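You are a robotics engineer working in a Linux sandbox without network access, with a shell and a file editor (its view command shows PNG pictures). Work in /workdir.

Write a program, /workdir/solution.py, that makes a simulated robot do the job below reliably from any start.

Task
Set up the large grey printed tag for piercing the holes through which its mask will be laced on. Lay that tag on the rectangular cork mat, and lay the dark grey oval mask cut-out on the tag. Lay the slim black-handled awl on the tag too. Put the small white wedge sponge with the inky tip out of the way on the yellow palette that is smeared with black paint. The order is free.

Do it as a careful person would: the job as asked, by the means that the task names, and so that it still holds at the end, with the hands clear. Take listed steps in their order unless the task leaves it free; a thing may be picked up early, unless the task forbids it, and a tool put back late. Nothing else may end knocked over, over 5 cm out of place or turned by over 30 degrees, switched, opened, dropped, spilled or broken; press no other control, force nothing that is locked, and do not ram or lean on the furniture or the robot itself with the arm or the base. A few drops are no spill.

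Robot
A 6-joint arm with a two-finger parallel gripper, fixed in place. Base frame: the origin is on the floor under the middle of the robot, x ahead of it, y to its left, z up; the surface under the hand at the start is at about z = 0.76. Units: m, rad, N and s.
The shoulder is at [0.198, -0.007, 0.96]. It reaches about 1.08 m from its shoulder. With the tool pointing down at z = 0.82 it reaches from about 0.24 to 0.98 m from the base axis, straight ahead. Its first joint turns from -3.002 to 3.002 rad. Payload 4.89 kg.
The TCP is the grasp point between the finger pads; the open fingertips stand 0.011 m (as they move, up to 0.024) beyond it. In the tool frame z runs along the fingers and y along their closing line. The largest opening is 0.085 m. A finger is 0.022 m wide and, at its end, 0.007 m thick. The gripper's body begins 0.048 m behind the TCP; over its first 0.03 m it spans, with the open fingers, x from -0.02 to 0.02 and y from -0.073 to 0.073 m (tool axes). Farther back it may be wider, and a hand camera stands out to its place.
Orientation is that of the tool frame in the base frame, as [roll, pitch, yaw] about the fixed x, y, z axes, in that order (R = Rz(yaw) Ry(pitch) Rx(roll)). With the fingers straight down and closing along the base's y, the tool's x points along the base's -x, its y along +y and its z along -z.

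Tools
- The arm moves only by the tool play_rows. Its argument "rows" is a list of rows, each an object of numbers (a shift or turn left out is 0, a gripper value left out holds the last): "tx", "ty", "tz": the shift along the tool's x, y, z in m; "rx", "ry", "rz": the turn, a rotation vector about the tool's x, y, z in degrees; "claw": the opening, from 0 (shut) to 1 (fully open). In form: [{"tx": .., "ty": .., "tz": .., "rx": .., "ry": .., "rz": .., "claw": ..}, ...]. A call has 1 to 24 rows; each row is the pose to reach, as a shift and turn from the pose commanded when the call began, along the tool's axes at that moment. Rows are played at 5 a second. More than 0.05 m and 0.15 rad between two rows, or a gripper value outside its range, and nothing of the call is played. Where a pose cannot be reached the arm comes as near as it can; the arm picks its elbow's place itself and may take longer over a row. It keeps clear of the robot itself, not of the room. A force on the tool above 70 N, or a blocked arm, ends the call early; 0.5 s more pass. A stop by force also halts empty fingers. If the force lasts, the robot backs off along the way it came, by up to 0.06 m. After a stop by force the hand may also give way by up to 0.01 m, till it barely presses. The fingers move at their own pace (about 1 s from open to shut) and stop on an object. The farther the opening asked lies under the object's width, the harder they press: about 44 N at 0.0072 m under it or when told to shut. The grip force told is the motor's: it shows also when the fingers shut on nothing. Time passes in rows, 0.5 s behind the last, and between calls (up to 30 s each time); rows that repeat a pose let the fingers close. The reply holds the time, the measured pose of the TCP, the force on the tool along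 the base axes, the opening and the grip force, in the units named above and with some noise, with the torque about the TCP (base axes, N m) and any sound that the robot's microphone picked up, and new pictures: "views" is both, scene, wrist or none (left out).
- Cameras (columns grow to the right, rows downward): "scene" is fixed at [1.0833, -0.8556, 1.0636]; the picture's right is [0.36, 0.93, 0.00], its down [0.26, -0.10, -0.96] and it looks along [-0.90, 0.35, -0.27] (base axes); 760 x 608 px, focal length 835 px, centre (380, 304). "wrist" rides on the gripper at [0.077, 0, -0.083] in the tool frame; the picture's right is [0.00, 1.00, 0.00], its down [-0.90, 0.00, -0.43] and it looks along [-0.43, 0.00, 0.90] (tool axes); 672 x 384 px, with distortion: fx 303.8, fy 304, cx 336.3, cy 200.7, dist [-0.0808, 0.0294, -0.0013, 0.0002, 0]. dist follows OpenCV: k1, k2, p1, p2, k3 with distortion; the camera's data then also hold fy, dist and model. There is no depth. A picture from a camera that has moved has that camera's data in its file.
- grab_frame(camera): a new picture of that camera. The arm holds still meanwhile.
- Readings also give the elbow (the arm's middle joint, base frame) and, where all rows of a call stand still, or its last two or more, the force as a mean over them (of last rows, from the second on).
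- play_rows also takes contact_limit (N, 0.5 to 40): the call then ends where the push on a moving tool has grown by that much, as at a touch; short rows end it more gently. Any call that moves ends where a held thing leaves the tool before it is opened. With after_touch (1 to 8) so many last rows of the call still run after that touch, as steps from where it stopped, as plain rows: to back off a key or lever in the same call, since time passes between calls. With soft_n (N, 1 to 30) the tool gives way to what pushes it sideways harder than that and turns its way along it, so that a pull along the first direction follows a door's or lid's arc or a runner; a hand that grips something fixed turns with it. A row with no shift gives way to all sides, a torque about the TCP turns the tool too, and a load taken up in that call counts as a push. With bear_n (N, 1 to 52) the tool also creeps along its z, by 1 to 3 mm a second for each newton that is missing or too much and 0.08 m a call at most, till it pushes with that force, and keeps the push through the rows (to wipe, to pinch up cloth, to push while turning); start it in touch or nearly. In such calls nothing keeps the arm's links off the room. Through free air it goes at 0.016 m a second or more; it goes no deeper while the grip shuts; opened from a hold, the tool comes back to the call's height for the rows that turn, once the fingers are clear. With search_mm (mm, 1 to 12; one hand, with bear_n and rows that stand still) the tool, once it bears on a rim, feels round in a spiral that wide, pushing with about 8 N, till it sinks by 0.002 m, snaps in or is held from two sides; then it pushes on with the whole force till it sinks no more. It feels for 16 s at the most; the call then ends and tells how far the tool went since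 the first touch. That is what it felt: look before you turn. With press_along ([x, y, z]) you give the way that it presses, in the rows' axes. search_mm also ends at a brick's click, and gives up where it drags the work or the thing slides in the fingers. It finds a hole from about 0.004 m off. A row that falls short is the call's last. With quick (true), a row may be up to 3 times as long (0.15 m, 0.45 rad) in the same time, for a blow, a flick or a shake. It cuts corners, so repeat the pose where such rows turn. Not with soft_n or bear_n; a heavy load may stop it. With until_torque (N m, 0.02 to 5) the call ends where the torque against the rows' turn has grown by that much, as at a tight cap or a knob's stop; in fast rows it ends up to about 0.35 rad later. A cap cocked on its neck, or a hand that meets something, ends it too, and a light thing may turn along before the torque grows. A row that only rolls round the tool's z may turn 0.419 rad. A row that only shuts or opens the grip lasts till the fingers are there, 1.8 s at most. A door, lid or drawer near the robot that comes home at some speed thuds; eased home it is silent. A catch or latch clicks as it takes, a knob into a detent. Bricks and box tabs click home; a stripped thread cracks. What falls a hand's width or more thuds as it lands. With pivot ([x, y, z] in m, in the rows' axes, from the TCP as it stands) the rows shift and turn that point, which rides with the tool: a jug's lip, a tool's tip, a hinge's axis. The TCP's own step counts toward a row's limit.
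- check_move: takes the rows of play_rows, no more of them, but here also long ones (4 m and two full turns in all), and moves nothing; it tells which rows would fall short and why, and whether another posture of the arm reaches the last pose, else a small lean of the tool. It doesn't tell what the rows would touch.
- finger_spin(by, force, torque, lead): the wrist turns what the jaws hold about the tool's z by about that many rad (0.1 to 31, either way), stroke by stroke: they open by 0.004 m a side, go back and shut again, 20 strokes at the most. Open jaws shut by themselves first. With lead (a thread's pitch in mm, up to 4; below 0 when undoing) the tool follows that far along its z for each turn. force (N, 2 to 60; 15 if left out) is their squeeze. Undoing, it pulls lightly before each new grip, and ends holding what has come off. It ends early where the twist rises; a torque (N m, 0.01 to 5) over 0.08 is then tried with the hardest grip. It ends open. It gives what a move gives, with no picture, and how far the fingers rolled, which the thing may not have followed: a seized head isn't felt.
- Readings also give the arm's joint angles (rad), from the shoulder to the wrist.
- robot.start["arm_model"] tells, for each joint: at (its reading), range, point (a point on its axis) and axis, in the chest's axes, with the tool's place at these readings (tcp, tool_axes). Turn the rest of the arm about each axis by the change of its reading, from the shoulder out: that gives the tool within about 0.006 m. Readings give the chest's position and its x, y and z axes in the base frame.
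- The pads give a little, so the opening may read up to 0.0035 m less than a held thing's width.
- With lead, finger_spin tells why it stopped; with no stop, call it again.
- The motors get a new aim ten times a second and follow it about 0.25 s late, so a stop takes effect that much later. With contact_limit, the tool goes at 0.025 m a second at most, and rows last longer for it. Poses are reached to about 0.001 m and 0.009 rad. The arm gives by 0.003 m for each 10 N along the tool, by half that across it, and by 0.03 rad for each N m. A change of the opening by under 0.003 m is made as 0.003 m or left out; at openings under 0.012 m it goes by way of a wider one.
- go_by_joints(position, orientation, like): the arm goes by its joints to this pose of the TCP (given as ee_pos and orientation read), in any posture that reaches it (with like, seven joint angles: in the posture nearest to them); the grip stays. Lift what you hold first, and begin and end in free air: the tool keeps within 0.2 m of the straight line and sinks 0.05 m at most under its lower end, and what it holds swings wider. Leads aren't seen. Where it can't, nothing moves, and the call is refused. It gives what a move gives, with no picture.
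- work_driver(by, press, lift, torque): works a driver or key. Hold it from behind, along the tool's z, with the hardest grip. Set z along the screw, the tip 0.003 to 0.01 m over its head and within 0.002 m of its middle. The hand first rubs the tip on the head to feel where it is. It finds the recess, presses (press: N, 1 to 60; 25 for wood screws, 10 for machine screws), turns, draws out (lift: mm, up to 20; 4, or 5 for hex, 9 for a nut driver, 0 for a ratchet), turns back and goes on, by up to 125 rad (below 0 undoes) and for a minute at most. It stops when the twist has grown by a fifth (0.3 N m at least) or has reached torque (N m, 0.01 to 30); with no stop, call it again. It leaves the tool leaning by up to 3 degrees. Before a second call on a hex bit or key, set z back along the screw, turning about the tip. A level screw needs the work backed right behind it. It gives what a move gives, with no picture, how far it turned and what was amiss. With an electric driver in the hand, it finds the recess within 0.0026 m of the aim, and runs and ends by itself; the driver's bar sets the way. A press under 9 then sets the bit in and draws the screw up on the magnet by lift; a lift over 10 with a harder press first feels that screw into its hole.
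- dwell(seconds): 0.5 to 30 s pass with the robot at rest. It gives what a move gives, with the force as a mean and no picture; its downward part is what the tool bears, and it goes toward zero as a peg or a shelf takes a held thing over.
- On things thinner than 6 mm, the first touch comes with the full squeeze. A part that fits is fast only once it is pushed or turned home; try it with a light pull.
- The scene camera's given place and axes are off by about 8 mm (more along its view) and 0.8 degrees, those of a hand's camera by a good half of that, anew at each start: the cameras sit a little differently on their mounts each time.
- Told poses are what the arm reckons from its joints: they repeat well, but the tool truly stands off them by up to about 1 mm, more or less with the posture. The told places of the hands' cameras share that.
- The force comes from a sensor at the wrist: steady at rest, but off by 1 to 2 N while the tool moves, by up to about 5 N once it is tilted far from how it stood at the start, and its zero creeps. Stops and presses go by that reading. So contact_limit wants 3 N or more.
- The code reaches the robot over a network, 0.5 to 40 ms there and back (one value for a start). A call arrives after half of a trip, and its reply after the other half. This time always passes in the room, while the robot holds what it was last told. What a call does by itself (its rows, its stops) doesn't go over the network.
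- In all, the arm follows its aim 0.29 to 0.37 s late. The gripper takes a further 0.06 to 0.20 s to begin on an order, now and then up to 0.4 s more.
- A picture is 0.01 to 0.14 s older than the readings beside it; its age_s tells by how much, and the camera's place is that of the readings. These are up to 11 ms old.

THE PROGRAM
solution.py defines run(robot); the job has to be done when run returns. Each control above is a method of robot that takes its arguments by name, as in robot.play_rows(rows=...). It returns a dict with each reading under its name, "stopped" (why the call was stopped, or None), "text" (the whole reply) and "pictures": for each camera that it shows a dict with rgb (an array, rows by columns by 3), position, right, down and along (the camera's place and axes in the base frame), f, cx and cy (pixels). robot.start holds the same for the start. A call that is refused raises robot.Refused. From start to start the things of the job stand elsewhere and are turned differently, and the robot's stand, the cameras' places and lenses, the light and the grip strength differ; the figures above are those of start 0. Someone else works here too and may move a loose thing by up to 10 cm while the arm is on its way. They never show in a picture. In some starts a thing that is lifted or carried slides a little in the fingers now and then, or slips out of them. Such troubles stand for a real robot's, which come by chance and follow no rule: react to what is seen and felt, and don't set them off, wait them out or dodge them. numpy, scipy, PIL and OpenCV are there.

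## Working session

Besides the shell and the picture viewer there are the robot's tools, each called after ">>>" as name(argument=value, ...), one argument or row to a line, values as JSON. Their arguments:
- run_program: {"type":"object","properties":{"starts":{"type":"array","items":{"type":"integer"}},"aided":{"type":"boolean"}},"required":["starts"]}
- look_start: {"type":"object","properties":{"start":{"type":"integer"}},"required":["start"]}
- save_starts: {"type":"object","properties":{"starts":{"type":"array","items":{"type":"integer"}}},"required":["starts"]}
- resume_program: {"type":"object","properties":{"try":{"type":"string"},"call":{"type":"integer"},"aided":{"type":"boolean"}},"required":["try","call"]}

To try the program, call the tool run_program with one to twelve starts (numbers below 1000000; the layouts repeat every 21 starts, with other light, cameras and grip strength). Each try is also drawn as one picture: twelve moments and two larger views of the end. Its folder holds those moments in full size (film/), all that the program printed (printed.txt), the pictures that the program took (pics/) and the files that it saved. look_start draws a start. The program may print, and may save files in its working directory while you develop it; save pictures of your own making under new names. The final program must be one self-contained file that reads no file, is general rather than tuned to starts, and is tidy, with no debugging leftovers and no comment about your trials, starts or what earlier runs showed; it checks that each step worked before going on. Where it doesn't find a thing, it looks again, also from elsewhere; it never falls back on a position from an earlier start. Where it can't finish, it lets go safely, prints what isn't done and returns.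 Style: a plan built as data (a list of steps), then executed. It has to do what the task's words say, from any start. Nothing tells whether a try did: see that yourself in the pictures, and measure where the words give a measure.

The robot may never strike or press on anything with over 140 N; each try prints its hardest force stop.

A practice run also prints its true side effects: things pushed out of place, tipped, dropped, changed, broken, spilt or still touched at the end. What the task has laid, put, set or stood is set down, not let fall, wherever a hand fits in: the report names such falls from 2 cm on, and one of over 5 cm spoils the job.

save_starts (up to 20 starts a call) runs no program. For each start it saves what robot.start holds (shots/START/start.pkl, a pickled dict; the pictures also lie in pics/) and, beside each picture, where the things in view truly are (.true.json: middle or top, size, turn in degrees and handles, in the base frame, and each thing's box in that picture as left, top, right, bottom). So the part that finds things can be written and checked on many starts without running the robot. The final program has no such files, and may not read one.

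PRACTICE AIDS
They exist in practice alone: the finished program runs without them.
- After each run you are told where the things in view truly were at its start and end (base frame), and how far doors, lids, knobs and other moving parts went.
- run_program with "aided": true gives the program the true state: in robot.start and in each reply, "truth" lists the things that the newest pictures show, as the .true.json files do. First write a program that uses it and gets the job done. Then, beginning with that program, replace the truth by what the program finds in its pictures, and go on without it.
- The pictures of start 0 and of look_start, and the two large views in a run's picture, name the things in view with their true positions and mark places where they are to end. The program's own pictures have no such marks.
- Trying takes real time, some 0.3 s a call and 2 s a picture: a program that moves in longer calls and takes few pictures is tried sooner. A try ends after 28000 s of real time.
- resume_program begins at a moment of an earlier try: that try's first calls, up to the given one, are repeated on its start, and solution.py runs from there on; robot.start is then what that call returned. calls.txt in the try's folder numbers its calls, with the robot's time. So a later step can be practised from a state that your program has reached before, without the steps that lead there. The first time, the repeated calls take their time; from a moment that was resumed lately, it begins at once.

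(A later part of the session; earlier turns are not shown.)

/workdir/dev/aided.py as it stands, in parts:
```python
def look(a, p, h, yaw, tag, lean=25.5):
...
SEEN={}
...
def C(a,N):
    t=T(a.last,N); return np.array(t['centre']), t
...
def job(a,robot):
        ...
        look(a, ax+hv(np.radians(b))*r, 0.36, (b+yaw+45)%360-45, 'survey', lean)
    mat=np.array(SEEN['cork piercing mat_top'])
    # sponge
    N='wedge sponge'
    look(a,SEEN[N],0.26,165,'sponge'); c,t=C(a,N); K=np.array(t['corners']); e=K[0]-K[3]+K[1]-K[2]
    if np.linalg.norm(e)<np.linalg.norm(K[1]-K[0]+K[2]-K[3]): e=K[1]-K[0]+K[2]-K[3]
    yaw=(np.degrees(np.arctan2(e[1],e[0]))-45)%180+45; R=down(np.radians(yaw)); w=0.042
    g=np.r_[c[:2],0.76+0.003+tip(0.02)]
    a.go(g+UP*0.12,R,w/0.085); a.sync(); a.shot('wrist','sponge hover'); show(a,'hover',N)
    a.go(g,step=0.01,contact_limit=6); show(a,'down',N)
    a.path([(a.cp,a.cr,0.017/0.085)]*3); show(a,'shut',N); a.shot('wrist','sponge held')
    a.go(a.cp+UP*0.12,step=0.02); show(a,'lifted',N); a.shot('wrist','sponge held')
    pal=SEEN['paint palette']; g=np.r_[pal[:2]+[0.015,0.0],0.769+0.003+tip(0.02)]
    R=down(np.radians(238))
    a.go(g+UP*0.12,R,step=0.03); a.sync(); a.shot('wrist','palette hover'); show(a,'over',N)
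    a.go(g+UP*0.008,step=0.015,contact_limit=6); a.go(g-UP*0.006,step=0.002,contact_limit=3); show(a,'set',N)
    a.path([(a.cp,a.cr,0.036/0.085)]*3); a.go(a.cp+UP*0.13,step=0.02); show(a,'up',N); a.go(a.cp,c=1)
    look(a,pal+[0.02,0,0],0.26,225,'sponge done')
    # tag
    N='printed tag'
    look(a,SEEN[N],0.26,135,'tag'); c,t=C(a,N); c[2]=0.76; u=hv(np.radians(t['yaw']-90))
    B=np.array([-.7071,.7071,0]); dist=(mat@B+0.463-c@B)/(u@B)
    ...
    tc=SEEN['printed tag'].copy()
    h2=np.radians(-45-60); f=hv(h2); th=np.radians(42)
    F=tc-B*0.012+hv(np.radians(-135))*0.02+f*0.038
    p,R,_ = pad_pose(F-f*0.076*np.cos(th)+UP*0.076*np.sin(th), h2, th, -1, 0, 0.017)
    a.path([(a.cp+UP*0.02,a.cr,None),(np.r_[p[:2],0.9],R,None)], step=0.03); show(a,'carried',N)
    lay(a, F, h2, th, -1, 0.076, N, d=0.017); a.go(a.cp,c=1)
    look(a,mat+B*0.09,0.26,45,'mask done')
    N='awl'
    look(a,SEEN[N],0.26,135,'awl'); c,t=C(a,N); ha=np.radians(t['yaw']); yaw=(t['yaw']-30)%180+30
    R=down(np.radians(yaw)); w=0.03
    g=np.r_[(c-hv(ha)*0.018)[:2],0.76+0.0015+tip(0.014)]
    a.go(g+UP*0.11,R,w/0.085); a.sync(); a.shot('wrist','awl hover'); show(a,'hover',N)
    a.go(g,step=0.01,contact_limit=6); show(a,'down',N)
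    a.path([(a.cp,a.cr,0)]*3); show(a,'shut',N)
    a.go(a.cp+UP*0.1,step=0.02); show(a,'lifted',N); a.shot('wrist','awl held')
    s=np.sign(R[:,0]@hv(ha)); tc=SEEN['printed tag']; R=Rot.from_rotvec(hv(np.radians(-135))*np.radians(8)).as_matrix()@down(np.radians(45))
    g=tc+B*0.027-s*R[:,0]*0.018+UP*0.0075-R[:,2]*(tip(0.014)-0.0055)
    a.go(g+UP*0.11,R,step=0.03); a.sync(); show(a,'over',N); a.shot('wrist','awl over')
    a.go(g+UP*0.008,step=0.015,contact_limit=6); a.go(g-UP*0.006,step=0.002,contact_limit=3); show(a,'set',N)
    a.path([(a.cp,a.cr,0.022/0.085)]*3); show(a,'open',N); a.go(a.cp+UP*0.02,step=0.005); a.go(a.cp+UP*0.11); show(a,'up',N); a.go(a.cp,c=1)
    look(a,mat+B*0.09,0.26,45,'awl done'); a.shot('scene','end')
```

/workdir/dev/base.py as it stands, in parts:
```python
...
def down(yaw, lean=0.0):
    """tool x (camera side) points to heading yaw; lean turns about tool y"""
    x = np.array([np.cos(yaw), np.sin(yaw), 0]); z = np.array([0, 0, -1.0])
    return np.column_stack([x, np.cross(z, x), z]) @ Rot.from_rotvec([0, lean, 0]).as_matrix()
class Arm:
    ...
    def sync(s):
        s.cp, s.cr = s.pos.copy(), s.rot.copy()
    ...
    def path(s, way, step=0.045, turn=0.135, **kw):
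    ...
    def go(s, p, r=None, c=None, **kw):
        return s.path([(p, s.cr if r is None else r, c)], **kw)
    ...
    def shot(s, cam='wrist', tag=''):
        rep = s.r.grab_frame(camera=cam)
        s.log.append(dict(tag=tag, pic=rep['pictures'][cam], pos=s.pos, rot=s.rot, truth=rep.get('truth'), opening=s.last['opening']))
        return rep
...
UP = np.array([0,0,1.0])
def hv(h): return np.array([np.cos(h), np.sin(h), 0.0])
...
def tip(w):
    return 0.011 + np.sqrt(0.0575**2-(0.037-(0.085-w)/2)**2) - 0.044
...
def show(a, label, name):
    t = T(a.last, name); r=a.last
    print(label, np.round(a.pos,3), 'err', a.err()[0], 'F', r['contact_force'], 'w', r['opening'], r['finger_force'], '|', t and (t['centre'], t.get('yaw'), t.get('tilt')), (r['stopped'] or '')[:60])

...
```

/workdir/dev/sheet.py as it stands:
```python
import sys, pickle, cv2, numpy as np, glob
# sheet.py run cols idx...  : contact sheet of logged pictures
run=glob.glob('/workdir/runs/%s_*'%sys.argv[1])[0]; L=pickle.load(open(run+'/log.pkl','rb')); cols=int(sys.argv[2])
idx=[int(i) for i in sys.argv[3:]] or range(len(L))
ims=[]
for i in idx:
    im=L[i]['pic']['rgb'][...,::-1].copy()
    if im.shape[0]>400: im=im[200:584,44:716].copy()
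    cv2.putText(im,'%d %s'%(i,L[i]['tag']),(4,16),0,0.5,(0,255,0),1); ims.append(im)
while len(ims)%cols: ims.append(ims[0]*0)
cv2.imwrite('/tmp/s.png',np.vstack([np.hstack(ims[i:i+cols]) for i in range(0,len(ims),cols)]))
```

```bash
cd /workdir; grep -v "^dz" runs/010_start20/printed.txt | head -32 | cut -c1-170; python3 - <<'E'
import pickle
L=pickle.load(open('/workdir/runs/010_start20/log.pkl','rb'))
for i,l in enumerate(L): print(i,l['tag'],[(t['centre'],t['yaw']) for t in l['truth'] if t['name']=='awl'],end='; ')
E
python3 dev/sheet.py 010 3 10 11 12 13 14 15 16 17 18
```

```text
hover [ 0.23  -0.517  0.908] err [0. 0. 0.] F [0.3, 0.2, -0.1] w 0.0419 0.1 | ([0.23, -0.517, 0.767], None, None) 
down [ 0.23  -0.517  0.788] err [0. 0. 0.] F [-0.7, 0.4, 0.5] w 0.0419 0.0 | ([0.23, -0.517, 0.767], None, None) stopped in row 13: the force on the tool changed by as mu
shut [ 0.23  -0.517  0.788] err [-0.1 -0.1  0.1] F [-0.7, 0.4, 0.9] w 0.0175 1.9 | ([0.23, -0.517, 0.767], None, None) 
lifted [ 0.229 -0.517  0.908] err [-0.4  0.1  0.3] F [-0.2, 0.5, -0.2] w 0.0172 1.9 | ([0.23, -0.517, 0.885], None, None) 
over [ 0.314 -0.69   0.916] err [0. 0. 0.] F [-1.1, 0.3, 0.1] w 0.0172 1.2 | ([0.315, -0.69, 0.893], None, None) 
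set [ 0.316 -0.691  0.803] err [0. 0. 0.] F [0.5, -0.1, 0.2] w 0.0172 1.5 | ([0.316, -0.69, 0.78], None, None) stopped in row 3: the force on the tool changed by as much 
up [ 0.316 -0.69   0.934] err [-0.1  0.8  1.3] F [-0.1, 0.5, 0.2] w 0.0363 0.0 | ([0.317, -0.692, 0.775], None, None) 
   moved awl [ 0.221 -0.393  0.767] [ 0.273 -0.355  0.767] -128.0 53 at sponge done
   moved wedge sponge [ 0.23  -0.517  0.767] [ 0.317 -0.692  0.775] None None at sponge done
pushed [ 0.335 -0.356  0.783] err [-0.4  0.   0.3] F [1.1, -0.4, 3.7] w 0.0353 0.3 | ([0.27, -0.285, 0.761], -137.0, 0) 
   moved printed tag [ 0.42  -0.446  0.761] [ 0.27  -0.285  0.761] -137.0 0 at tag at edge
   moved awl [ 0.273 -0.355  0.767] [-0.161 -0.265  0.009] 159.0 45 at tag at edge
beside [ 0.274 -0.192  0.776] err [-0.5 -0.1 -0.2] F [-4.9, 0.5, -0.5] w 0.0281 0.1 | ([0.27, -0.285, 0.761], -137.0, 0) 
under [ 0.256 -0.208  0.776] err [-0.3  0.3  0.2] F [-4.9, 0.7, -0.9] w 0.0281 0.1 | ([0.27, -0.285, 0.761], -137.0, 0) 
shut [ 0.256 -0.208  0.778] err [-0.1  0.5  2.2] F [-6.1, 2.3, 6.1] w 0.0083 42.9 | ([0.268, -0.289, 0.767], -135.0, 7) 
raised [ 0.258 -0.206  0.792] err [-0.8 -0.3  0.9] F [-7.4, -0.9, 4.8] w 0.0053 40.3 | ([0.271, -0.286, 0.775], -134.0, 18) 
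raised [ 0.255 -0.209  0.805] err [-0.4 -0.1  1.1] F [-7.2, 0.8, 4.5] w 0.0026 37.4 | ([0.269, -0.288, 0.782], -134.0, 27) 
raised [ 0.25  -0.214  0.815] err [-0.2  0.1 -0. ] F [-5.4, 0.8, -1.4] w 0.0013 35.6 | ([0.267, -0.29, 0.787], -133.0, 35) 
lifted [ 0.25  -0.214  0.845] err [-0.3  0.4 -0.1] F [-5.5, 0.3, -1.4] w 0.0013 35.4 | ([0.267, -0.29, 0.817], -133.0, 35) 
carried [ 0.594 -0.561  0.9  ] err [0.3 0.7 0.3] F [-4.1, 1.3, -2.6] w 0.0013 35.6 | ([0.67, -0.544, 0.868], -46.0, 42) 
over [ 0.594 -0.562  0.841] err [ 0.  -0.1 -0.4] F [-3.8, 1.6, -2.3] w 0.0013 35.2 | ([0.669, -0.545, 0.808], -46.0, 42) 
touch [ 0.594 -0.561  0.833] err [0. 0. 0.] F [-3.6, 1.5, -1.4] w 0.0013 35.5 | ([0.669, -0.545, 0.801], -46.0, 41) stopped in row 7: the force on the tool changed by as 
open [ 0.594 -0.561  0.833] err [-0.1  0.   0.2] F [-3.5, 2.3, -2.6] w 0.03 0.1 | ([0.667, -0.542, 0.792], -46.0, 31) 
low [ 0.588 -0.553  0.802] err [ 0.6  0.5 -0.3] F [-3.6, 2.0, -1.9] w 0.03 0.1 | ([0.664, -0.541, 0.774], -44.0, 7) 
steep [ 0.594 -0.56   0.804] err [0.3 1.1 0.4] F [-2.7, 1.8, -1.4] w 0.03 0.0 | ([0.666, -0.543, 0.769], -42.0, 0) 
out [ 0.578 -0.542  0.804] err [0.3 0.  0.3] F [-2.1, 1.0, -1.2] w 0.03 0.0 | ([0.666, -0.543, 0.769], -42.0, 0) 
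up [ 0.578 -0.541  0.884] err [0.2 0.3 0.3] F [-2.4, 1.8, -2.1] w 0.03 0.1 | ([0.666, -0.543, 0.769], -42.0, 0) 
   moved printed tag [ 0.27  -0.285  0.761] [ 0.666 -0.543  0.769] -42.0 0 at tag done
beside [ 0.379 -0.548  0.818] err [0.4 0.3 0.2] F [-3.7, 1.9, -2.0] w 0.0281 0.0 | ([0.424, -0.594, 0.804], -135.0, 0) 
under [ 0.4   -0.57   0.819] err [ 0.4 -0.3  0.3] F [-3.9, 2.1, -2.1] w 0.0281 0.0 | ([0.424, -0.594, 0.804], -135.0, 0) 
half [ 0.398 -0.568  0.826] err [ 0.6 -0.4 -0.3] F [-3.8, 1.7, -2.8] w 0.0116 0.1 | ([0.427, -0.597, 0.806], -135.0, 15) 
shut [ 0.4   -0.57   0.847] err [-0.5 -0.3 -0.2] F [-4.0, 2.3, -2.3] w 0.0007 35.8 | ([0.427, -0.598, 0.82], -135.0, 35) 
0 survey [([0.221, -0.393, 0.767], -68.0)]; 1 survey [([0.221, -0.393, 0.767], -68.0)]; 2 survey [([0.221, -0.393, 0.767], -68.0)]; 3 survey [([0.221, -0.393, 0.767], -68.0)]; 4 survey [([0.221, -0.393, 0.767], -68.0)]; 5 survey [([0.221, -0.393, 0.767], -68.0)]; 6 survey [([0.221, -0.393, 0.767], -68.0)]; 7 survey [([0.221, -0.393, 0.767], -68.0)]; 8 survey [([0.221, -0.393, 0.767], -68.0)]; 9 survey [([0.221, -0.393, 0.767], -68.0)]; 10 sponge [([0.221, -0.393, 0.767], -68.0)]; 11 sponge hover [([0.221, -0.393, 0.767], -68.0)]; 12 sponge held [([0.273, -0.355, 0.767], -128.0)]; 13 sponge held [([0.273, -0.355, 0.767], -128.0)]; 14 palette hover [([0.273, -0.355, 0.767], -128.0)]; 15 sponge done [([0.273, -0.355, 0.767], -128.0)]; 16 tag [([0.273, -0.355, 0.767], -128.0)]; 17 tag at edge [([-0.161, -0.265, 0.009], 159.0)]; 18 tag held [([-0.161, -0.265, 0.009], 159.0)]; 19 tag done [([-0.161, -0.265, 0.009], 159.0)]; 20 mask [([-0.161, -0.265, 0.009], 159.0)]; 21 mask [([-0.161, -0.265, 0.009], 159.0)]; 22 mask beside [([-0.161, -0.265, 0.009], 159.0)]; 23 mask held [([-0.161, -0.265, 0.009], 159.0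)]; 24 mask done [([-0.161, -0.265, 0.009], 159.0)]; 25 awl [([-0.161, -0.265, 0.009], 159.0)]; 26 awl hover [([-0.161, -0.265, 0.009], 159.0)]; 27 awl held [([-0.161, -0.265, 0.009], 159.0)]; 28 awl over [([-0.161, -0.265, 0.009], 159.0)]; 29 awl done [([-0.161, -0.265, 0.009], 159.0)]; 30 end []; 
```

View /tmp/s.png

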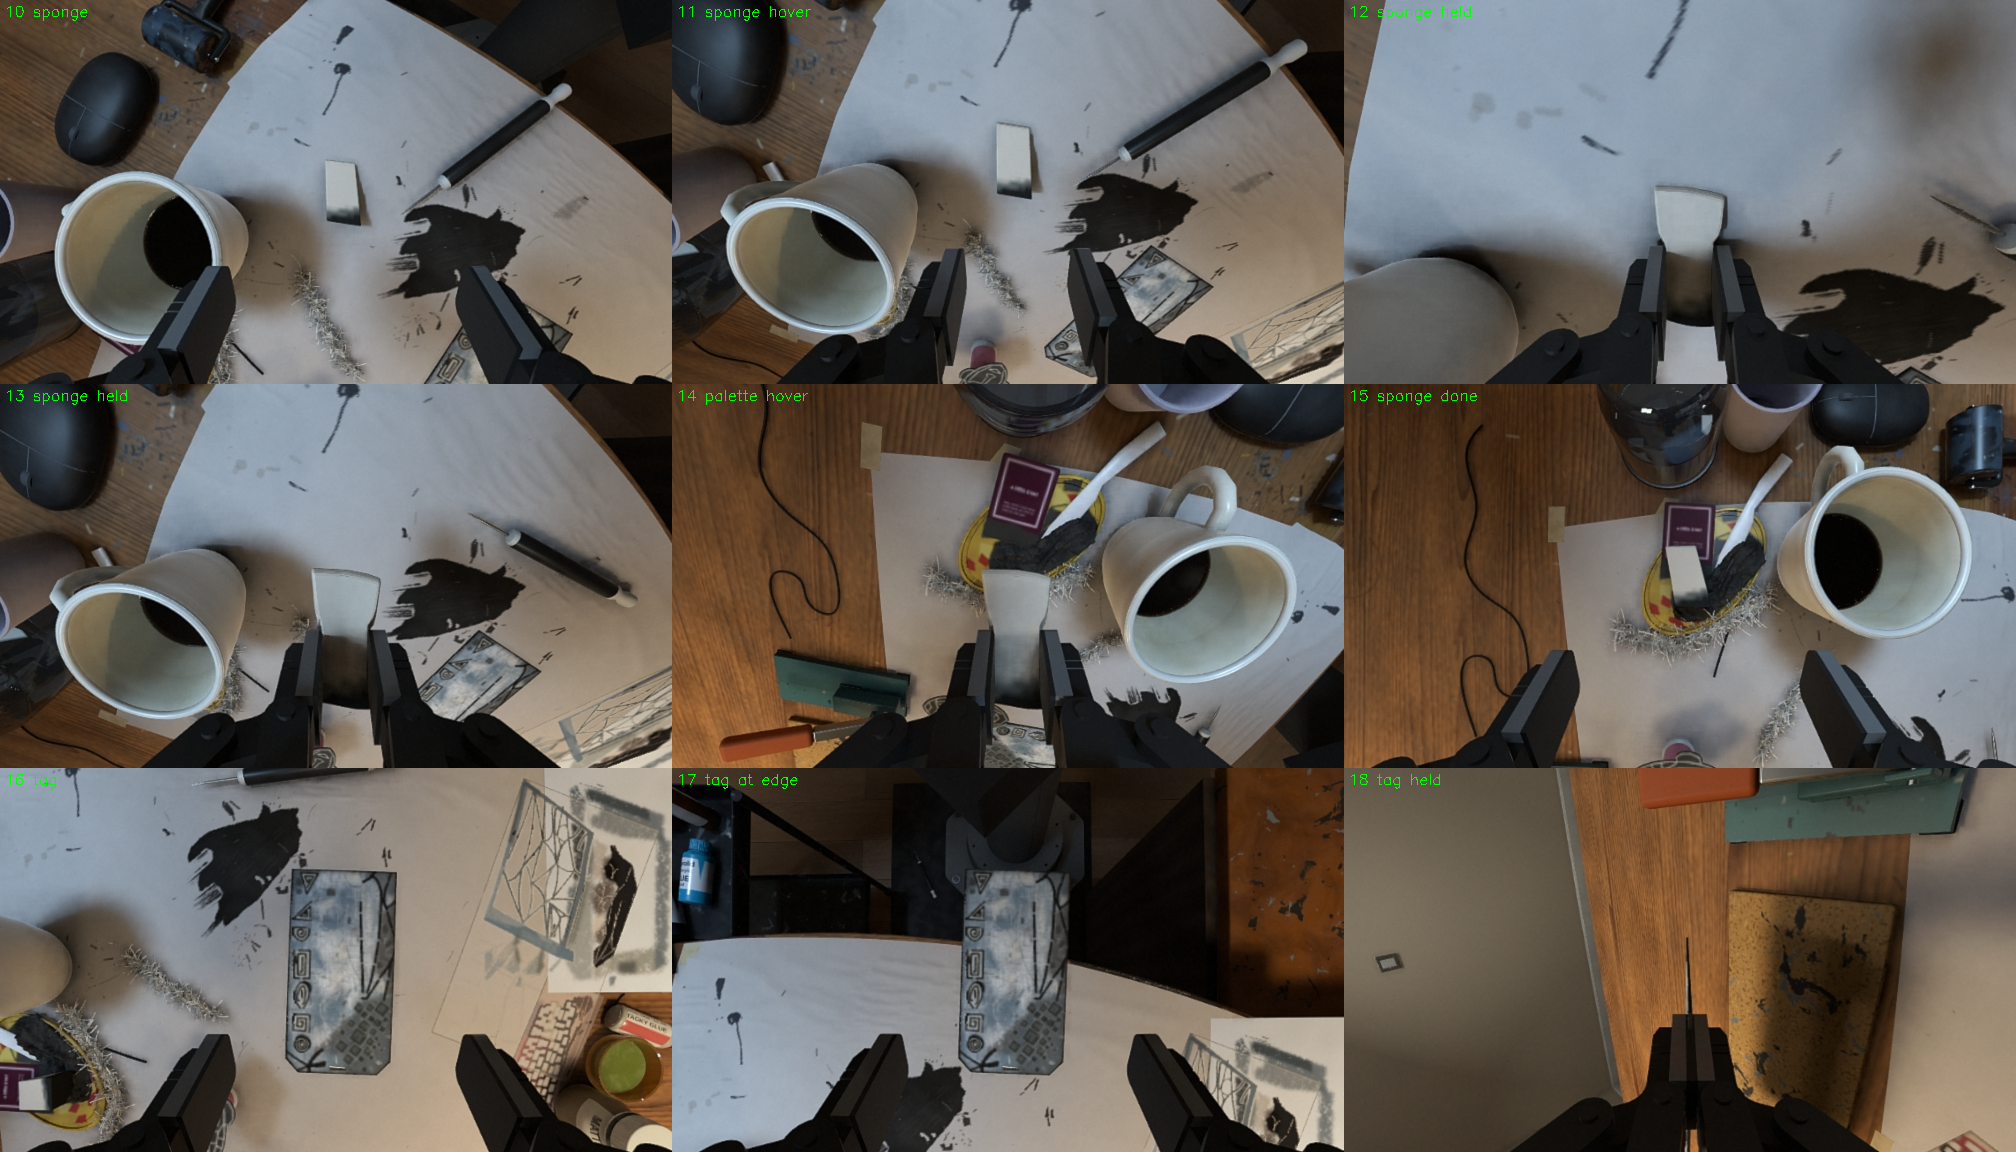

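```bash
cd /workdir; python3 - <<'E'
s=open('dev/aided.py').read()
s=s.replace("SEEN={}\n","SEEN={}\nimport builtins\nOUT=open('out.txt','w')\ndef print(*x): builtins.print(*x,file=OUT,flush=True)\n")
s=s.replace("""    a.go(g+UP*0.12,R,w/0.085); a.sync(); a.shot('wrist','sponge hover')""","""    R=R@Rot.from_rotvec([np.radians(10)*np.sign(R[1,1]),0,0]).as_matrix(); g=np.r_[c[:2],0.76+0.0065]-R[:,2]*tip(0.02)+R[:,2]*0.001
    a.go(g+UP*0.12,R,w/0.085); a.sync(); a.shot('wrist','sponge hover')""")
s=s.replace("R=down(np.radians(238))","R=down(np.radians(238))@Rot.from_rotvec([np.radians(-10),0,0]).as_matrix(); g=np.r_[g[:2],0.772+0.0055]-R[:,2]*tip(0.02)")
s=s.replace("""    # tag
""","""    N='awl'; Av=hv(np.radians(-135)); B=np.array([-.7071,.7071,0])
    look(a,SEEN[N],0.26,135,'awl'); c,t=C(a,N); ha=np.radians(t['yaw'])
    if (c-SEEN['printed tag'])@Av-abs(hv(ha)@Av)*0.088<0.065:
        print('PARK'); yaw=(t['yaw']-30)%180+30; R=down(np.radians(yaw)); g=np.r_[(c-hv(ha)*0.018)[:2],0.76+0.0015+tip(0.014)]
        a.go(g+UP*0.11,R,0.03/0.085); a.sync(); a.shot('wrist','awl hover'); show(a,'hover',N)
        a.go(g,step=0.01,contact_limit=6); show(a,'down',N)
        a.path([(a.cp,a.cr,0)]*3); show(a,'shut',N); a.go(a.cp+UP*0.04,step=0.02)
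        g=np.r_[(mat+B*0.40+Av*0.26)[:2],g[2]]; a.go(g+UP*0.04,down(np.radians(135+45)),step=0.03); a.sync(); show(a,'over',N)
        a.go(g+UP*0.005,step=0.01); a.go(g-UP*0.004,step=0.002,contact_limit=3); show(a,'set',N)
        a.path([(a.cp,a.cr,0.022/0.085)]*3); show(a,'open',N); a.go(a.cp+UP*0.02,step=0.005); a.go(a.cp+UP*0.11); show(a,'up',N); a.go(a.cp,c=1)
        look(a,g,0.26,135,'awl')
""")
s=s.replace("    look(a,SEEN[N],0.26,135,'awl'); c,t=C(a,N); ha=np.radians(t['yaw']); yaw","    look(a,SEEN[N],0.26,135,'awl'); c,t=C(a,N); ha=np.radians(t['yaw']); assert c[2]>0.7; yaw")
s=s.replace("a.go(g+UP*0.11,R,step=0.03); a.sync(); show(a,'over',N); a.shot('wrist','awl over')","a.go(g+UP*0.09,R,step=0.03); a.sync(); show(a,'over',N)")
open('dev/aided.py','w').write(s)
import numpy as np
from scipy.spatial.transform import Rotation as Rot
exec(open('dev/base.py').read())
R=down(np.radians(165)); print((R@Rot.from_rotvec([np.radians(10)*np.sign(R[1,1]),0,0]).as_matrix())[:,2])
print((down(np.radians(238))@Rot.from_rotvec([np.radians(-10),0,0]).as_matrix())[:,2])
print((Rot.from_rotvec(hv(np.radians(-135))*np.radians(8)).as_matrix()@down(np.radians(45)))[:,2])
E
cat dev/base.py dev/aided.py > solution.py
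```

```text
[-0.04494346 -0.16773126 -0.98480775]
[-0.14726201  0.09201951 -0.98480775]
[ 0.09841024 -0.09841024 -0.99026807]
```

>>> run_program(
  starts=[1,2,4,6,7,9,11,15],
  aided=true,
)

```text
start 1: the program ran to its end; ended at 191 s after 120 calls; force stops 0; side effects: none; picture: runs/011_start1/film.png
truly, at the start (base frame, m): printed tag middle [0.42, -0.517, 0.761], turned -137.0 degrees; cork piercing mat top [0.665, -0.615, 0.768], turned -135.0 degrees; mask cut-out middle [0.424, -0.665, 0.804], turned -135.0 degrees; awl middle [0.177, -0.501, 0.767], turned -168.0 degrees; wedge sponge middle [0.23, -0.588, 0.767]; paint palette middle [0.3, -0.761, 0.765], turned -135.0 degrees; marker pen middle [-0.03, -0.903, 0.769], turned 35.0 degrees; ink roller middle [0.041, -0.647, 0.77], turned -135.0 degrees; rubber roller middle [0.073, -0.679, 0.777], turned to -0.0 degrees (shut 0.0, open 360.0); marker pen cap middle [-0.001, -0.943, 0.769], turned 35.0 degrees; computer mouse middle [0.106, -0.76, 0.773], turned -135.0 degrees; cup of creamer middle [0.099, -0.933, 0.788], turned -135.0 degrees; plastic cup middle [0.183, -0.821, 0.797], turned -135.0 degrees; paint rag middle [-0.187, -1.05, 0.761], its own corners [[-0.197, -0.939, 0.761], [-0.292, -1.078, 0.764], [-0.177, -1.162, 0.764], [-0.078, -1.026, 0.761]], 100% lying open; coffee mug middle [0.223, -0.712, 0.81], turned -127.0 degrees; art brush middle [-0.072, -1.088, 0.765], turned -135.0 degrees
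truly, at the end (base frame, m): printed tag middle [0.665, -0.62, 0.769], turned -45.0 degrees; cork piercing mat top [0.666, -0.615, 0.768], turned -135.0 degrees; mask cut-out middle [0.657, -0.654, 0.77], turned 165.0 degrees; awl middle [0.646, -0.6, 0.776], turned 45.0 degrees; wedge sponge middle [0.315, -0.761, 0.775]; paint palette middle [0.3, -0.761, 0.765], turned -135.0 degrees; lid middle [0.648, -0.454, 0.818], turned 15.0 degrees; cork piercing mat middle [0.666, -0.615, 0.764], turned -135.0 degrees; punch lever middle [0.55, -0.733, 0.826], turned to -0.0 degrees (shut 0.0, open 24.0); punch pin middle [0.514, -0.698, 0.787], slid to -0.0 (shut 0.0, open 0.006); medium jar middle [0.648, -0.454, 0.79], turned 15.0 degrees; brick stencil middle [0.598, -0.444, 0.76], its own corners [[0.597, -0.37, 0.76], [0.546, -0.391, 0.76], [0.598, -0.519, 0.76], [0.649, -0.498, 0.76]], 100% lying open; lever punch middle [0.543, -0.727, 0.782], turned -135.0 degrees; thread spool middle [0.423, -0.664, 0.782], turned -135.0 degrees; shallow paint pot middle [0.645, -0.405, 0.768], turned -135.0 degrees; elastic offcut middle [0.607, -0.367, 0.761]
truly, parts that move: rubber roller turns from 0 (shut) to 360 (open) degrees: -0 at the start, -0 to -0 on the way, -0 at the end; punch pin slides from 0 (shut) to 6 (open) mm: -0 at the start, -0 to -0 on the way, -0 at the end; punch lever turns from 0 (shut) to 24 (open) degrees: -0 at the start, -0 to -0 on the way, -0 at the end

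start 2: the program ran to its end; ended at 188 s after 120 calls; force stops 0; side effects: none; picture: runs/011_start2/film.png
truly, at the start (base frame, m): printed tag middle [0.491, -0.517, 0.761], turned -137.0 degrees; cork piercing mat top [0.736, -0.615, 0.768], turned -135.0 degrees; mask cut-out middle [0.495, -0.665, 0.804], turned -135.0 degrees; awl middle [0.27, -0.519, 0.767], turned 65.0 degrees; wedge sponge middle [0.301, -0.588, 0.767]; paint palette middle [0.371, -0.761, 0.765], turned -135.0 degrees; short eyelash yarn middle [0.398, -0.628, 0.761]; coffee mug middle [0.293, -0.712, 0.81], turned -127.0 degrees; thread spool middle [0.495, -0.665, 0.782], turned -135.0 degrees; leaf stencil middle [0.59, -0.366, 0.761], its own corners [[0.6, -0.233, 0.761], [0.484, -0.285, 0.761], [0.58, -0.499, 0.76], [0.697, -0.447, 0.761]], 100% lying open; cord offcut middle [0.41, -0.701, 0.761]; long eyelash yarn middle [0.408, -0.733, 0.761]; painted sheet middle [0.608, -0.284, 0.76], its own corners [[0.588, -0.165, 0.76], [0.489, -0.264, 0.76], [0.629, -0.404, 0.761], [0.728, -0.305, 0.76]], 100% lying open; brick stencil middle [0.668, -0.444, 0.76], its own corners [[0.668, -0.37, 0.76], [0.617, -0.391, 0.76], [0.669, -0.519, 0.76], [0.72, -0.498, 0.76]], 100% lying open; rubber roller middle [0.144, -0.679, 0.777], turned to -0.0 degrees (shut 0.0, open 360.0); lid middle [0.718, -0.454, 0.818], turned 15.0 degrees
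truly, at the end (base frame, m): printed tag middle [0.737, -0.613, 0.769], turned -41.0 degrees; cork piercing mat top [0.736, -0.615, 0.768], turned -135.0 degrees; mask cut-out middle [0.727, -0.648, 0.77], turned 165.0 degrees; awl middle [0.718, -0.594, 0.776], turned 45.0 degrees; wedge sponge middle [0.386, -0.762, 0.775]; paint palette middle [0.371, -0.761, 0.765], turned -135.0 degrees; lid middle [0.718, -0.454, 0.818], turned 15.0 degrees; cork piercing mat middle [0.736, -0.615, 0.764], turned -135.0 degrees; punch lever middle [0.62, -0.733, 0.826], turned to -0.0 degrees (shut 0.0, open 24.0); medium jar middle [0.718, -0.454, 0.79], turned 15.0 degrees; brick stencil middle [0.668, -0.444, 0.76], its own corners [[0.668, -0.37, 0.76], [0.617, -0.391, 0.76], [0.669, -0.519, 0.76], [0.72, -0.498, 0.76]], 100% lying open; lever punch middle [0.614, -0.727, 0.782], turned -135.0 degrees; thread spool middle [0.493, -0.663, 0.782], turned -135.0 degrees; shallow paint pot middle [0.716, -0.405, 0.768], turned -135.0 degrees; elastic offcut middle [0.678, -0.367, 0.761]; small glue bottle middle [0.709, -0.368, 0.768], turned -66.0 degrees
truly, parts that move: rubber roller turns from 0 (shut) to 360 (open) degrees: -0 at the start, -0 to -0 on the way, -0 at the end; punch lever turns from 0 (shut) to 24 (open) degrees: -0 at the start, -0 to -0 on the way, -0 at the end

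start 4: the program ran to its end; ended at 197 s after 120 calls; force stops 0; side effects: none; picture: runs/011_start4/film.png
truly, at the start (base frame, m): printed tag middle [0.42, -0.517, 0.761], turned -137.0 degrees; cork piercing mat top [0.665, -0.615, 0.768], turned -135.0 degrees; mask cut-out middle [0.424, -0.665, 0.804], turned -135.0 degrees; awl middle [0.151, -0.5, 0.767], turned -118.0 degrees; wedge sponge middle [0.23, -0.588, 0.767]; paint palette middle [0.3, -0.761, 0.765], turned -135.0 degrees; painted sheet middle [0.537, -0.284, 0.76], its own corners [[0.517, -0.165, 0.76], [0.418, -0.264, 0.76], [0.558, -0.404, 0.761], [0.657, -0.305, 0.76]], 100% lying open; leaf stencil middle [0.52, -0.366, 0.761], its own corners [[0.53, -0.233, 0.761], [0.413, -0.285, 0.761], [0.509, -0.499, 0.76], [0.626, -0.447, 0.761]], 100% lying open; small glue bottle middle [0.639, -0.368, 0.768], turned -66.0 degrees; shallow paint pot middle [0.645, -0.405, 0.768], turned -135.0 degrees; lid middle [0.648, -0.454, 0.818], turned 15.0 degrees; brick stencil middle [0.598, -0.444, 0.76], its own corners [[0.597, -0.37, 0.76], [0.546, -0.391, 0.76], [0.598, -0.519, 0.76], [0.649, -0.498, 0.76]], 100% lying open; gel plate middle [0.735, -0.212, 0.766], turned -135.0 degrees; medium jar middle [0.648, -0.454, 0.79], turned 15.0 degrees; rubber stamp middle [0.778, -0.071, 0.799], turned -45.0 degrees; glue stick middle [0.849, -0.141, 0.803], turned -135.0 degrees
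truly, at the end (base frame, m): printed tag middle [0.666, -0.614, 0.769], turned -41.0 degrees; cork piercing mat top [0.665, -0.616, 0.768], turned -135.0 degrees; mask cut-out middle [0.657, -0.648, 0.77], turned 165.0 degrees; awl middle [0.647, -0.594, 0.776], turned -135.0 degrees; wedge sponge middle [0.315, -0.762, 0.775]; paint palette middle [0.3, -0.761, 0.765], turned -135.0 degrees; lid middle [0.648, -0.454, 0.818], turned 15.0 degrees; cork piercing mat middle [0.665, -0.616, 0.764], turned -135.0 degrees; punch lever middle [0.549, -0.733, 0.826], turned to -0.0 degrees (shut 0.0, open 24.0); punch pin middle [0.514, -0.698, 0.787], slid to -0.0 (shut 0.0, open 0.006); medium jar middle [0.648, -0.454, 0.79], turned 15.0 degrees; brick stencil middle [0.598, -0.444, 0.76], its own corners [[0.597, -0.37, 0.76], [0.546, -0.391, 0.76], [0.598, -0.519, 0.76], [0.649, -0.498, 0.76]], 100% lying open; lever punch middle [0.543, -0.727, 0.782], turned -135.0 degrees; thread spool middle [0.422, -0.663, 0.782], turned -135.0 degrees; shallow paint pot middle [0.645, -0.405, 0.768], turned -135.0 degrees; elastic offcut middle [0.607, -0.367, 0.761]
truly, parts that move: rubber roller turns from 0 (shut) to 360 (open) degrees: -0 at the start, -0 to -0 on the way, -0 at the end; punch pin slides from 0 (shut) to 6 (open) mm: -0 at the start, -0 to -0 on the way, -0 at the end; punch lever turns from 0 (shut) to 24 (open) degrees: -0 at the start, -0 to -0 on the way, -0 at the end

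start 6: the program ran to its end; ended at 195 s after 120 calls; force stops 0; side effects: none; picture: runs/011_start6/film.png
truly, at the start (base frame, m): printed tag middle [0.455, -0.482, 0.761], turned -137.0 degrees; cork piercing mat top [0.7, -0.58, 0.768], turned -135.0 degrees; mask cut-out middle [0.46, -0.629, 0.804], turned -135.0 degrees; awl middle [0.196, -0.468, 0.767], turned 33.0 degrees; wedge sponge middle [0.265, -0.553, 0.767]; paint palette middle [0.336, -0.725, 0.765], turned -135.0 degrees; leaf stencil middle [0.555, -0.331, 0.761], its own corners [[0.565, -0.197, 0.761], [0.448, -0.25, 0.761], [0.545, -0.464, 0.76], [0.661, -0.412, 0.761]], 100% lying open; short eyelash yarn middle [0.362, -0.593, 0.761]; thread spool middle [0.46, -0.629, 0.782], turned -135.0 degrees; painted sheet middle [0.573, -0.249, 0.76], its own corners [[0.552, -0.129, 0.76], [0.453, -0.228, 0.76], [0.593, -0.368, 0.761], [0.692, -0.269, 0.76]], 100% lying open; brick stencil middle [0.633, -0.409, 0.76], its own corners [[0.633, -0.335, 0.76], [0.582, -0.355, 0.76], [0.633, -0.483, 0.76], [0.684, -0.463, 0.76]], 100% lying open; lid middle [0.683, -0.419, 0.818], turned 15.0 degrees; coffee mug middle [0.258, -0.677, 0.81], turned -127.0 degrees; elastic offcut middle [0.642, -0.332, 0.761]; cord offcut middle [0.374, -0.666, 0.761]; medium jar middle [0.683, -0.419, 0.79], turned 15.0 degrees
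truly, at the end (base frame, m): printed tag middle [0.7, -0.581, 0.769], turned -42.0 degrees; cork piercing mat top [0.7, -0.58, 0.768], turned -135.0 degrees; mask cut-out middle [0.691, -0.616, 0.77], turned 165.0 degrees; awl middle [0.681, -0.563, 0.776], turned 45.0 degrees; wedge sponge middle [0.35, -0.724, 0.775]; paint palette middle [0.336, -0.725, 0.765], turned -135.0 degrees; lid middle [0.683, -0.419, 0.818], turned 15.0 degrees; cork piercing mat middle [0.7, -0.58, 0.764], turned -135.0 degrees; punch lever middle [0.585, -0.698, 0.826], turned to -0.0 degrees (shut 0.0, open 24.0); medium jar middle [0.683, -0.419, 0.79], turned 15.0 degrees; brick stencil middle [0.633, -0.409, 0.76], its own corners [[0.633, -0.335, 0.76], [0.582, -0.355, 0.76], [0.633, -0.483, 0.76], [0.684, -0.463, 0.76]], 100% lying open; lever punch middle [0.579, -0.691, 0.782], turned -135.0 degrees; thread spool middle [0.458, -0.628, 0.782], turned -135.0 degrees; shallow paint pot middle [0.68, -0.37, 0.768], turned -135.0 degrees; elastic offcut middle [0.642, -0.332, 0.761]; small glue bottle middle [0.674, -0.332, 0.768], turned -66.0 degrees
truly, parts that move: rubber roller turns from 0 (shut) to 360 (open) degrees: -0 at the start, -0 to -0 on the way, -0 at the end; punch lever turns from 0 (shut) to 24 (open) degrees: -0 at the start, -0 to -0 on the way, -0 at the end

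start 7: the program ran to its end; ended at 223 s after 134 calls; force stops 0; side effects: none; picture: runs/011_start7/film.png
truly, at the start (base frame, m): printed tag middle [0.42, -0.517, 0.761], turned -137.0 degrees; cork piercing mat top [0.665, -0.615, 0.768], turned -135.0 degrees; mask cut-out middle [0.424, -0.665, 0.804], turned -135.0 degrees; awl middle [0.189, -0.462, 0.767], turned -121.0 degrees; wedge sponge middle [0.23, -0.588, 0.767]; paint palette middle [0.3, -0.761, 0.765], turned -135.0 degrees; marker pen middle [-0.03, -0.903, 0.769], turned 35.0 degrees; ink roller middle [0.041, -0.647, 0.77], turned -135.0 degrees; rubber roller middle [0.073, -0.679, 0.777], turned to -0.0 degrees (shut 0.0, open 360.0); marker pen cap middle [-0.001, -0.943, 0.769], turned 35.0 degrees; computer mouse middle [0.106, -0.76, 0.773], turned -135.0 degrees; cup of creamer middle [0.099, -0.933, 0.788], turned -135.0 degrees; paint rag middle [-0.187, -1.05, 0.761], its own corners [[-0.197, -0.939, 0.761], [-0.292, -1.078, 0.764], [-0.177, -1.162, 0.764], [-0.078, -1.026, 0.761]], 100% lying open; plastic cup middle [0.183, -0.821, 0.797], turned -135.0 degrees; yellow paint bottle middle [-0.247, -0.884, 0.599], turned -5.0 degrees; crumpled foil middle [-0.185, -0.716, 0.561], turned -136.0 degrees
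truly, at the end (base frame, m): printed tag middle [0.664, -0.617, 0.769], turned -43.0 degrees; cork piercing mat top [0.665, -0.615, 0.768], turned -135.0 degrees; mask cut-out middle [0.657, -0.649, 0.77], turned 165.0 degrees; awl middle [0.644, -0.598, 0.776], turned -135.0 degrees; wedge sponge middle [0.315, -0.762, 0.775]; paint palette middle [0.3, -0.761, 0.765], turned -135.0 degrees; lid middle [0.648, -0.454, 0.818], turned 15.0 degrees; cork piercing mat middle [0.665, -0.615, 0.764], turned -135.0 degrees; punch lever middle [0.55, -0.733, 0.826], turned to -0.0 degrees (shut 0.0, open 24.0); medium jar middle [0.648, -0.454, 0.79], turned 15.0 degrees; brick stencil middle [0.598, -0.444, 0.76], its own corners [[0.597, -0.37, 0.76], [0.546, -0.391, 0.76], [0.598, -0.519, 0.76], [0.649, -0.498, 0.76]], 100% lying open; lever punch middle [0.543, -0.727, 0.782], turned -135.0 degrees; thread spool middle [0.423, -0.663, 0.782], turned -135.0 degrees; shallow paint pot middle [0.645, -0.405, 0.768], turned -135.0 degrees; elastic offcut middle [0.607, -0.367, 0.761]; small glue bottle middle [0.639, -0.368, 0.768], turned -66.0 degrees
truly, parts that move: rubber roller turns from 0 (shut) to 360 (open) degrees: -0 at the start, -0 to -0 on the way, -0 at the end; punch lever turns from 0 (shut) to 24 (open) degrees: -0 at the start, -0 to -0 on the way, -0 at the end

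start 9: the program ran to its end; ended at 219 s after 134 calls; force stops 0; side effects: none; picture: runs/011_start9/film.png
truly, at the start (base frame, m): printed tag middle [0.526, -0.482, 0.761], turned -137.0 degrees; cork piercing mat top [0.771, -0.58, 0.768], turned -135.0 degrees; mask cut-out middle [0.53, -0.629, 0.804], turned -135.0 degrees; awl middle [0.361, -0.45, 0.767], turned 112.0 degrees; wedge sponge middle [0.336, -0.553, 0.767]; paint palette middle [0.406, -0.725, 0.765], turned -135.0 degrees; painted sheet middle [0.644, -0.249, 0.76], its own corners [[0.623, -0.129, 0.76], [0.524, -0.228, 0.76], [0.664, -0.368, 0.761], [0.763, -0.269, 0.76]], 100% lying open; leaf stencil middle [0.626, -0.331, 0.761], its own corners [[0.636, -0.197, 0.761], [0.519, -0.25, 0.761], [0.615, -0.464, 0.76], [0.732, -0.412, 0.761]], 100% lying open; elastic offcut middle [0.713, -0.331, 0.761]; small glue bottle middle [0.745, -0.332, 0.768], turned -66.0 degrees; gel plate middle [0.841, -0.177, 0.766], turned -135.0 degrees; shallow paint pot middle [0.751, -0.37, 0.768], turned -135.0 degrees; lid middle [0.754, -0.419, 0.818], turned 15.0 degrees; brick stencil middle [0.704, -0.409, 0.76], its own corners [[0.704, -0.335, 0.76], [0.653, -0.355, 0.76], [0.704, -0.483, 0.76], [0.755, -0.463, 0.76]], 100% lying open; rubber stamp middle [0.884, -0.035, 0.799], turned -45.0 degrees
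truly, at the end (base frame, m): printed tag middle [0.77, -0.582, 0.769], turned -42.0 degrees; cork piercing mat top [0.771, -0.58, 0.768], turned -135.0 degrees; mask cut-out middle [0.762, -0.616, 0.77], turned 165.0 degrees; awl middle [0.751, -0.565, 0.776], turned 45.0 degrees; wedge sponge middle [0.424, -0.729, 0.775]; paint palette middle [0.412, -0.729, 0.765], turned -135.0 degrees; lid middle [0.754, -0.419, 0.818], turned 15.0 degrees; cork piercing mat middle [0.771, -0.58, 0.764], turned -135.0 degrees; punch lever middle [0.656, -0.698, 0.826], turned to -0.0 degrees (shut 0.0, open 24.0); punch pin middle [0.62, -0.662, 0.787], slid to -0.0 (shut 0.0, open 0.006); medium jar middle [0.754, -0.419, 0.79], turned 15.0 degrees; brick stencil middle [0.704, -0.409, 0.76], its own corners [[0.704, -0.335, 0.76], [0.653, -0.355, 0.76], [0.704, -0.483, 0.76], [0.755, -0.463, 0.76]], 100% lying open; lever punch middle [0.649, -0.691, 0.782], turned -135.0 degrees; thread spool middle [0.528, -0.627, 0.782], turned -135.0 degrees; shallow paint pot middle [0.751, -0.37, 0.768], turned -135.0 degrees; elastic offcut middle [0.713, -0.331, 0.761]
truly, parts that move: rubber roller turns from 0 (shut) to 360 (open) degrees: -0 at the start, -0 to -0 on the way, -0 at the end; punch pin slides from 0 (shut) to 6 (open) mm: -0 at the start, -0 to -0 on the way, -0 at the end; punch lever turns from 0 (shut) to 24 (open) degrees: -0 at the start, -0 to -0 on the way, -0 at the end

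start 11: the program ran to its end; ended at 199 s after 121 calls; force stops 0; side effects: none; picture: runs/011_start11/film.png
truly, at the start (base frame, m): printed tag middle [0.526, -0.552, 0.761], turned -137.0 degrees; cork piercing mat top [0.771, -0.65, 0.768], turned -135.0 degrees; mask cut-out middle [0.53, -0.7, 0.804], turned -135.0 degrees; awl middle [0.287, -0.574, 0.767], turned -116.0 degrees; wedge sponge middle [0.336, -0.623, 0.767]; paint palette middle [0.406, -0.796, 0.765], turned -135.0 degrees; leaf stencil middle [0.626, -0.401, 0.761], its own corners [[0.636, -0.268, 0.761], [0.519, -0.32, 0.761], [0.615, -0.535, 0.76], [0.732, -0.482, 0.761]], 100% lying open; painted sheet middle [0.644, -0.319, 0.76], its own corners [[0.623, -0.2, 0.76], [0.524, -0.299, 0.76], [0.664, -0.439, 0.761], [0.763, -0.34, 0.76]], 100% lying open; short eyelash yarn middle [0.433, -0.664, 0.761]
truly, at the end (base frame, m): printed tag middle [0.771, -0.651, 0.769], turned -42.0 degrees; cork piercing mat top [0.771, -0.651, 0.768], turned -135.0 degrees; mask cut-out middle [0.763, -0.685, 0.77], turned 165.0 degrees; awl middle [0.752, -0.634, 0.776], turned -135.0 degrees; wedge sponge middle [0.421, -0.796, 0.775]; paint palette middle [0.406, -0.796, 0.765], turned -135.0 degrees; lid middle [0.754, -0.49, 0.818], turned 15.0 degrees; cork piercing mat middle [0.771, -0.651, 0.764], turned -135.0 degrees; punch lever middle [0.656, -0.769, 0.826], turned to -0.0 degrees (shut 0.0, open 24.0); punch pin middle [0.62, -0.733, 0.787], slid to -0.0 (shut 0.0, open 0.006); medium jar middle [0.754, -0.49, 0.79], turned 15.0 degrees; brick stencil middle [0.704, -0.48, 0.76], its own corners [[0.704, -0.405, 0.76], [0.653, -0.426, 0.76], [0.704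, -0.554, 0.76], [0.755, -0.533, 0.76]], 100% lying open; lever punch middle [0.649, -0.762, 0.782], turned -135.0 degrees; thread spool middle [0.529, -0.698, 0.782], turned -135.0 degrees; shallow paint pot middle [0.751, -0.441, 0.768], turned -135.0 degrees; elastic offcut middle [0.713, -0.402, 0.761]
truly, parts that move: rubber roller turns from 0 (shut) to 360 (open) degrees: -0 at the start, -0 to -0 on the way, -0 at the end; punch pin slides from 0 (shut) to 6 (open) mm: -0 at the start, -0 to -0 on the way, -0 at the end; punch lever turns from 0 (shut) to 24 (open) degrees: -0 at the start, -0 to -0 on the way, -0 at the end

start 15: the program ran to its end; ended at 197 s after 121 calls; force stops 0; side effects: none; picture: runs/011_start15/film.png
truly, at the start (base frame, m): printed tag middle [0.491, -0.588, 0.761], turned -137.0 degrees; cork piercing mat top [0.736, -0.686, 0.768], turned -135.0 degrees; mask cut-out middle [0.495, -0.735, 0.804], turned -135.0 degrees; awl middle [0.19, -0.608, 0.767], turned -157.0 degrees; wedge sponge middle [0.301, -0.659, 0.767]; paint palette middle [0.371, -0.832, 0.765], turned -135.0 degrees; painted sheet middle [0.608, -0.355, 0.76], its own corners [[0.588, -0.235, 0.76], [0.489, -0.334, 0.76], [0.629, -0.474, 0.761], [0.728, -0.375, 0.76]], 100% lying open; leaf stencil middle [0.59, -0.437, 0.761], its own corners [[0.6, -0.303, 0.761], [0.484, -0.356, 0.761], [0.58, -0.57, 0.76], [0.697, -0.518, 0.761]], 100% lying open; elastic offcut middle [0.678, -0.438, 0.761]; small glue bottle middle [0.709, -0.438, 0.768], turned -66.0 degrees
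truly, at the end (base frame, m): printed tag middle [0.419, -0.517, 0.761], turned -133.0 degrees; cork piercing mat top [0.736, -0.686, 0.768], turned -135.0 degrees; mask cut-out middle [0.409, -0.552, 0.762], turned 165.0 degrees; awl middle [0.403, -0.503, 0.768], turned 45.0 degrees; wedge sponge middle [0.386, -0.832, 0.775]; paint palette middle [0.371, -0.832, 0.765], turned -135.0 degrees; lid middle [0.718, -0.525, 0.818], turned 15.0 degrees; cork piercing mat middle [0.736, -0.686, 0.764], turned -135.0 degrees; punch lever middle [0.62, -0.804, 0.826], turned to -0.0 degrees (shut 0.0, open 24.0); punch pin middle [0.585, -0.769, 0.787], slid to -0.0 (shut 0.0, open 0.006); medium jar middle [0.718, -0.525, 0.79], turned 15.0 degrees; brick stencil middle [0.668, -0.515, 0.76], its own corners [[0.668, -0.441, 0.76], [0.617, -0.461, 0.76], [0.669, -0.589, 0.76], [0.72, -0.569, 0.76]], 100% lying open; lever punch middle [0.614, -0.797, 0.782], turned -135.0 degrees; thread spool middle [0.493, -0.734, 0.782], turned -135.0 degrees; shallow paint pot middle [0.716, -0.476, 0.768], turned -135.0 degrees; elastic offcut middle [0.678, -0.438, 0.761]
truly, parts that move: rubber roller turns from 0 (shut) to 360 (open) degrees: -0 at the start, -0 to -0 on the way, -0 at the end; punch pin slides from 0 (shut) to 6 (open) mm: -0 at the start, -0 to -0 on the way, -0 at the end; punch lever turns from 0 (shut) to 24 (open) degrees: -0 at the start, -0 to -0 on the way, -0 at the end
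```

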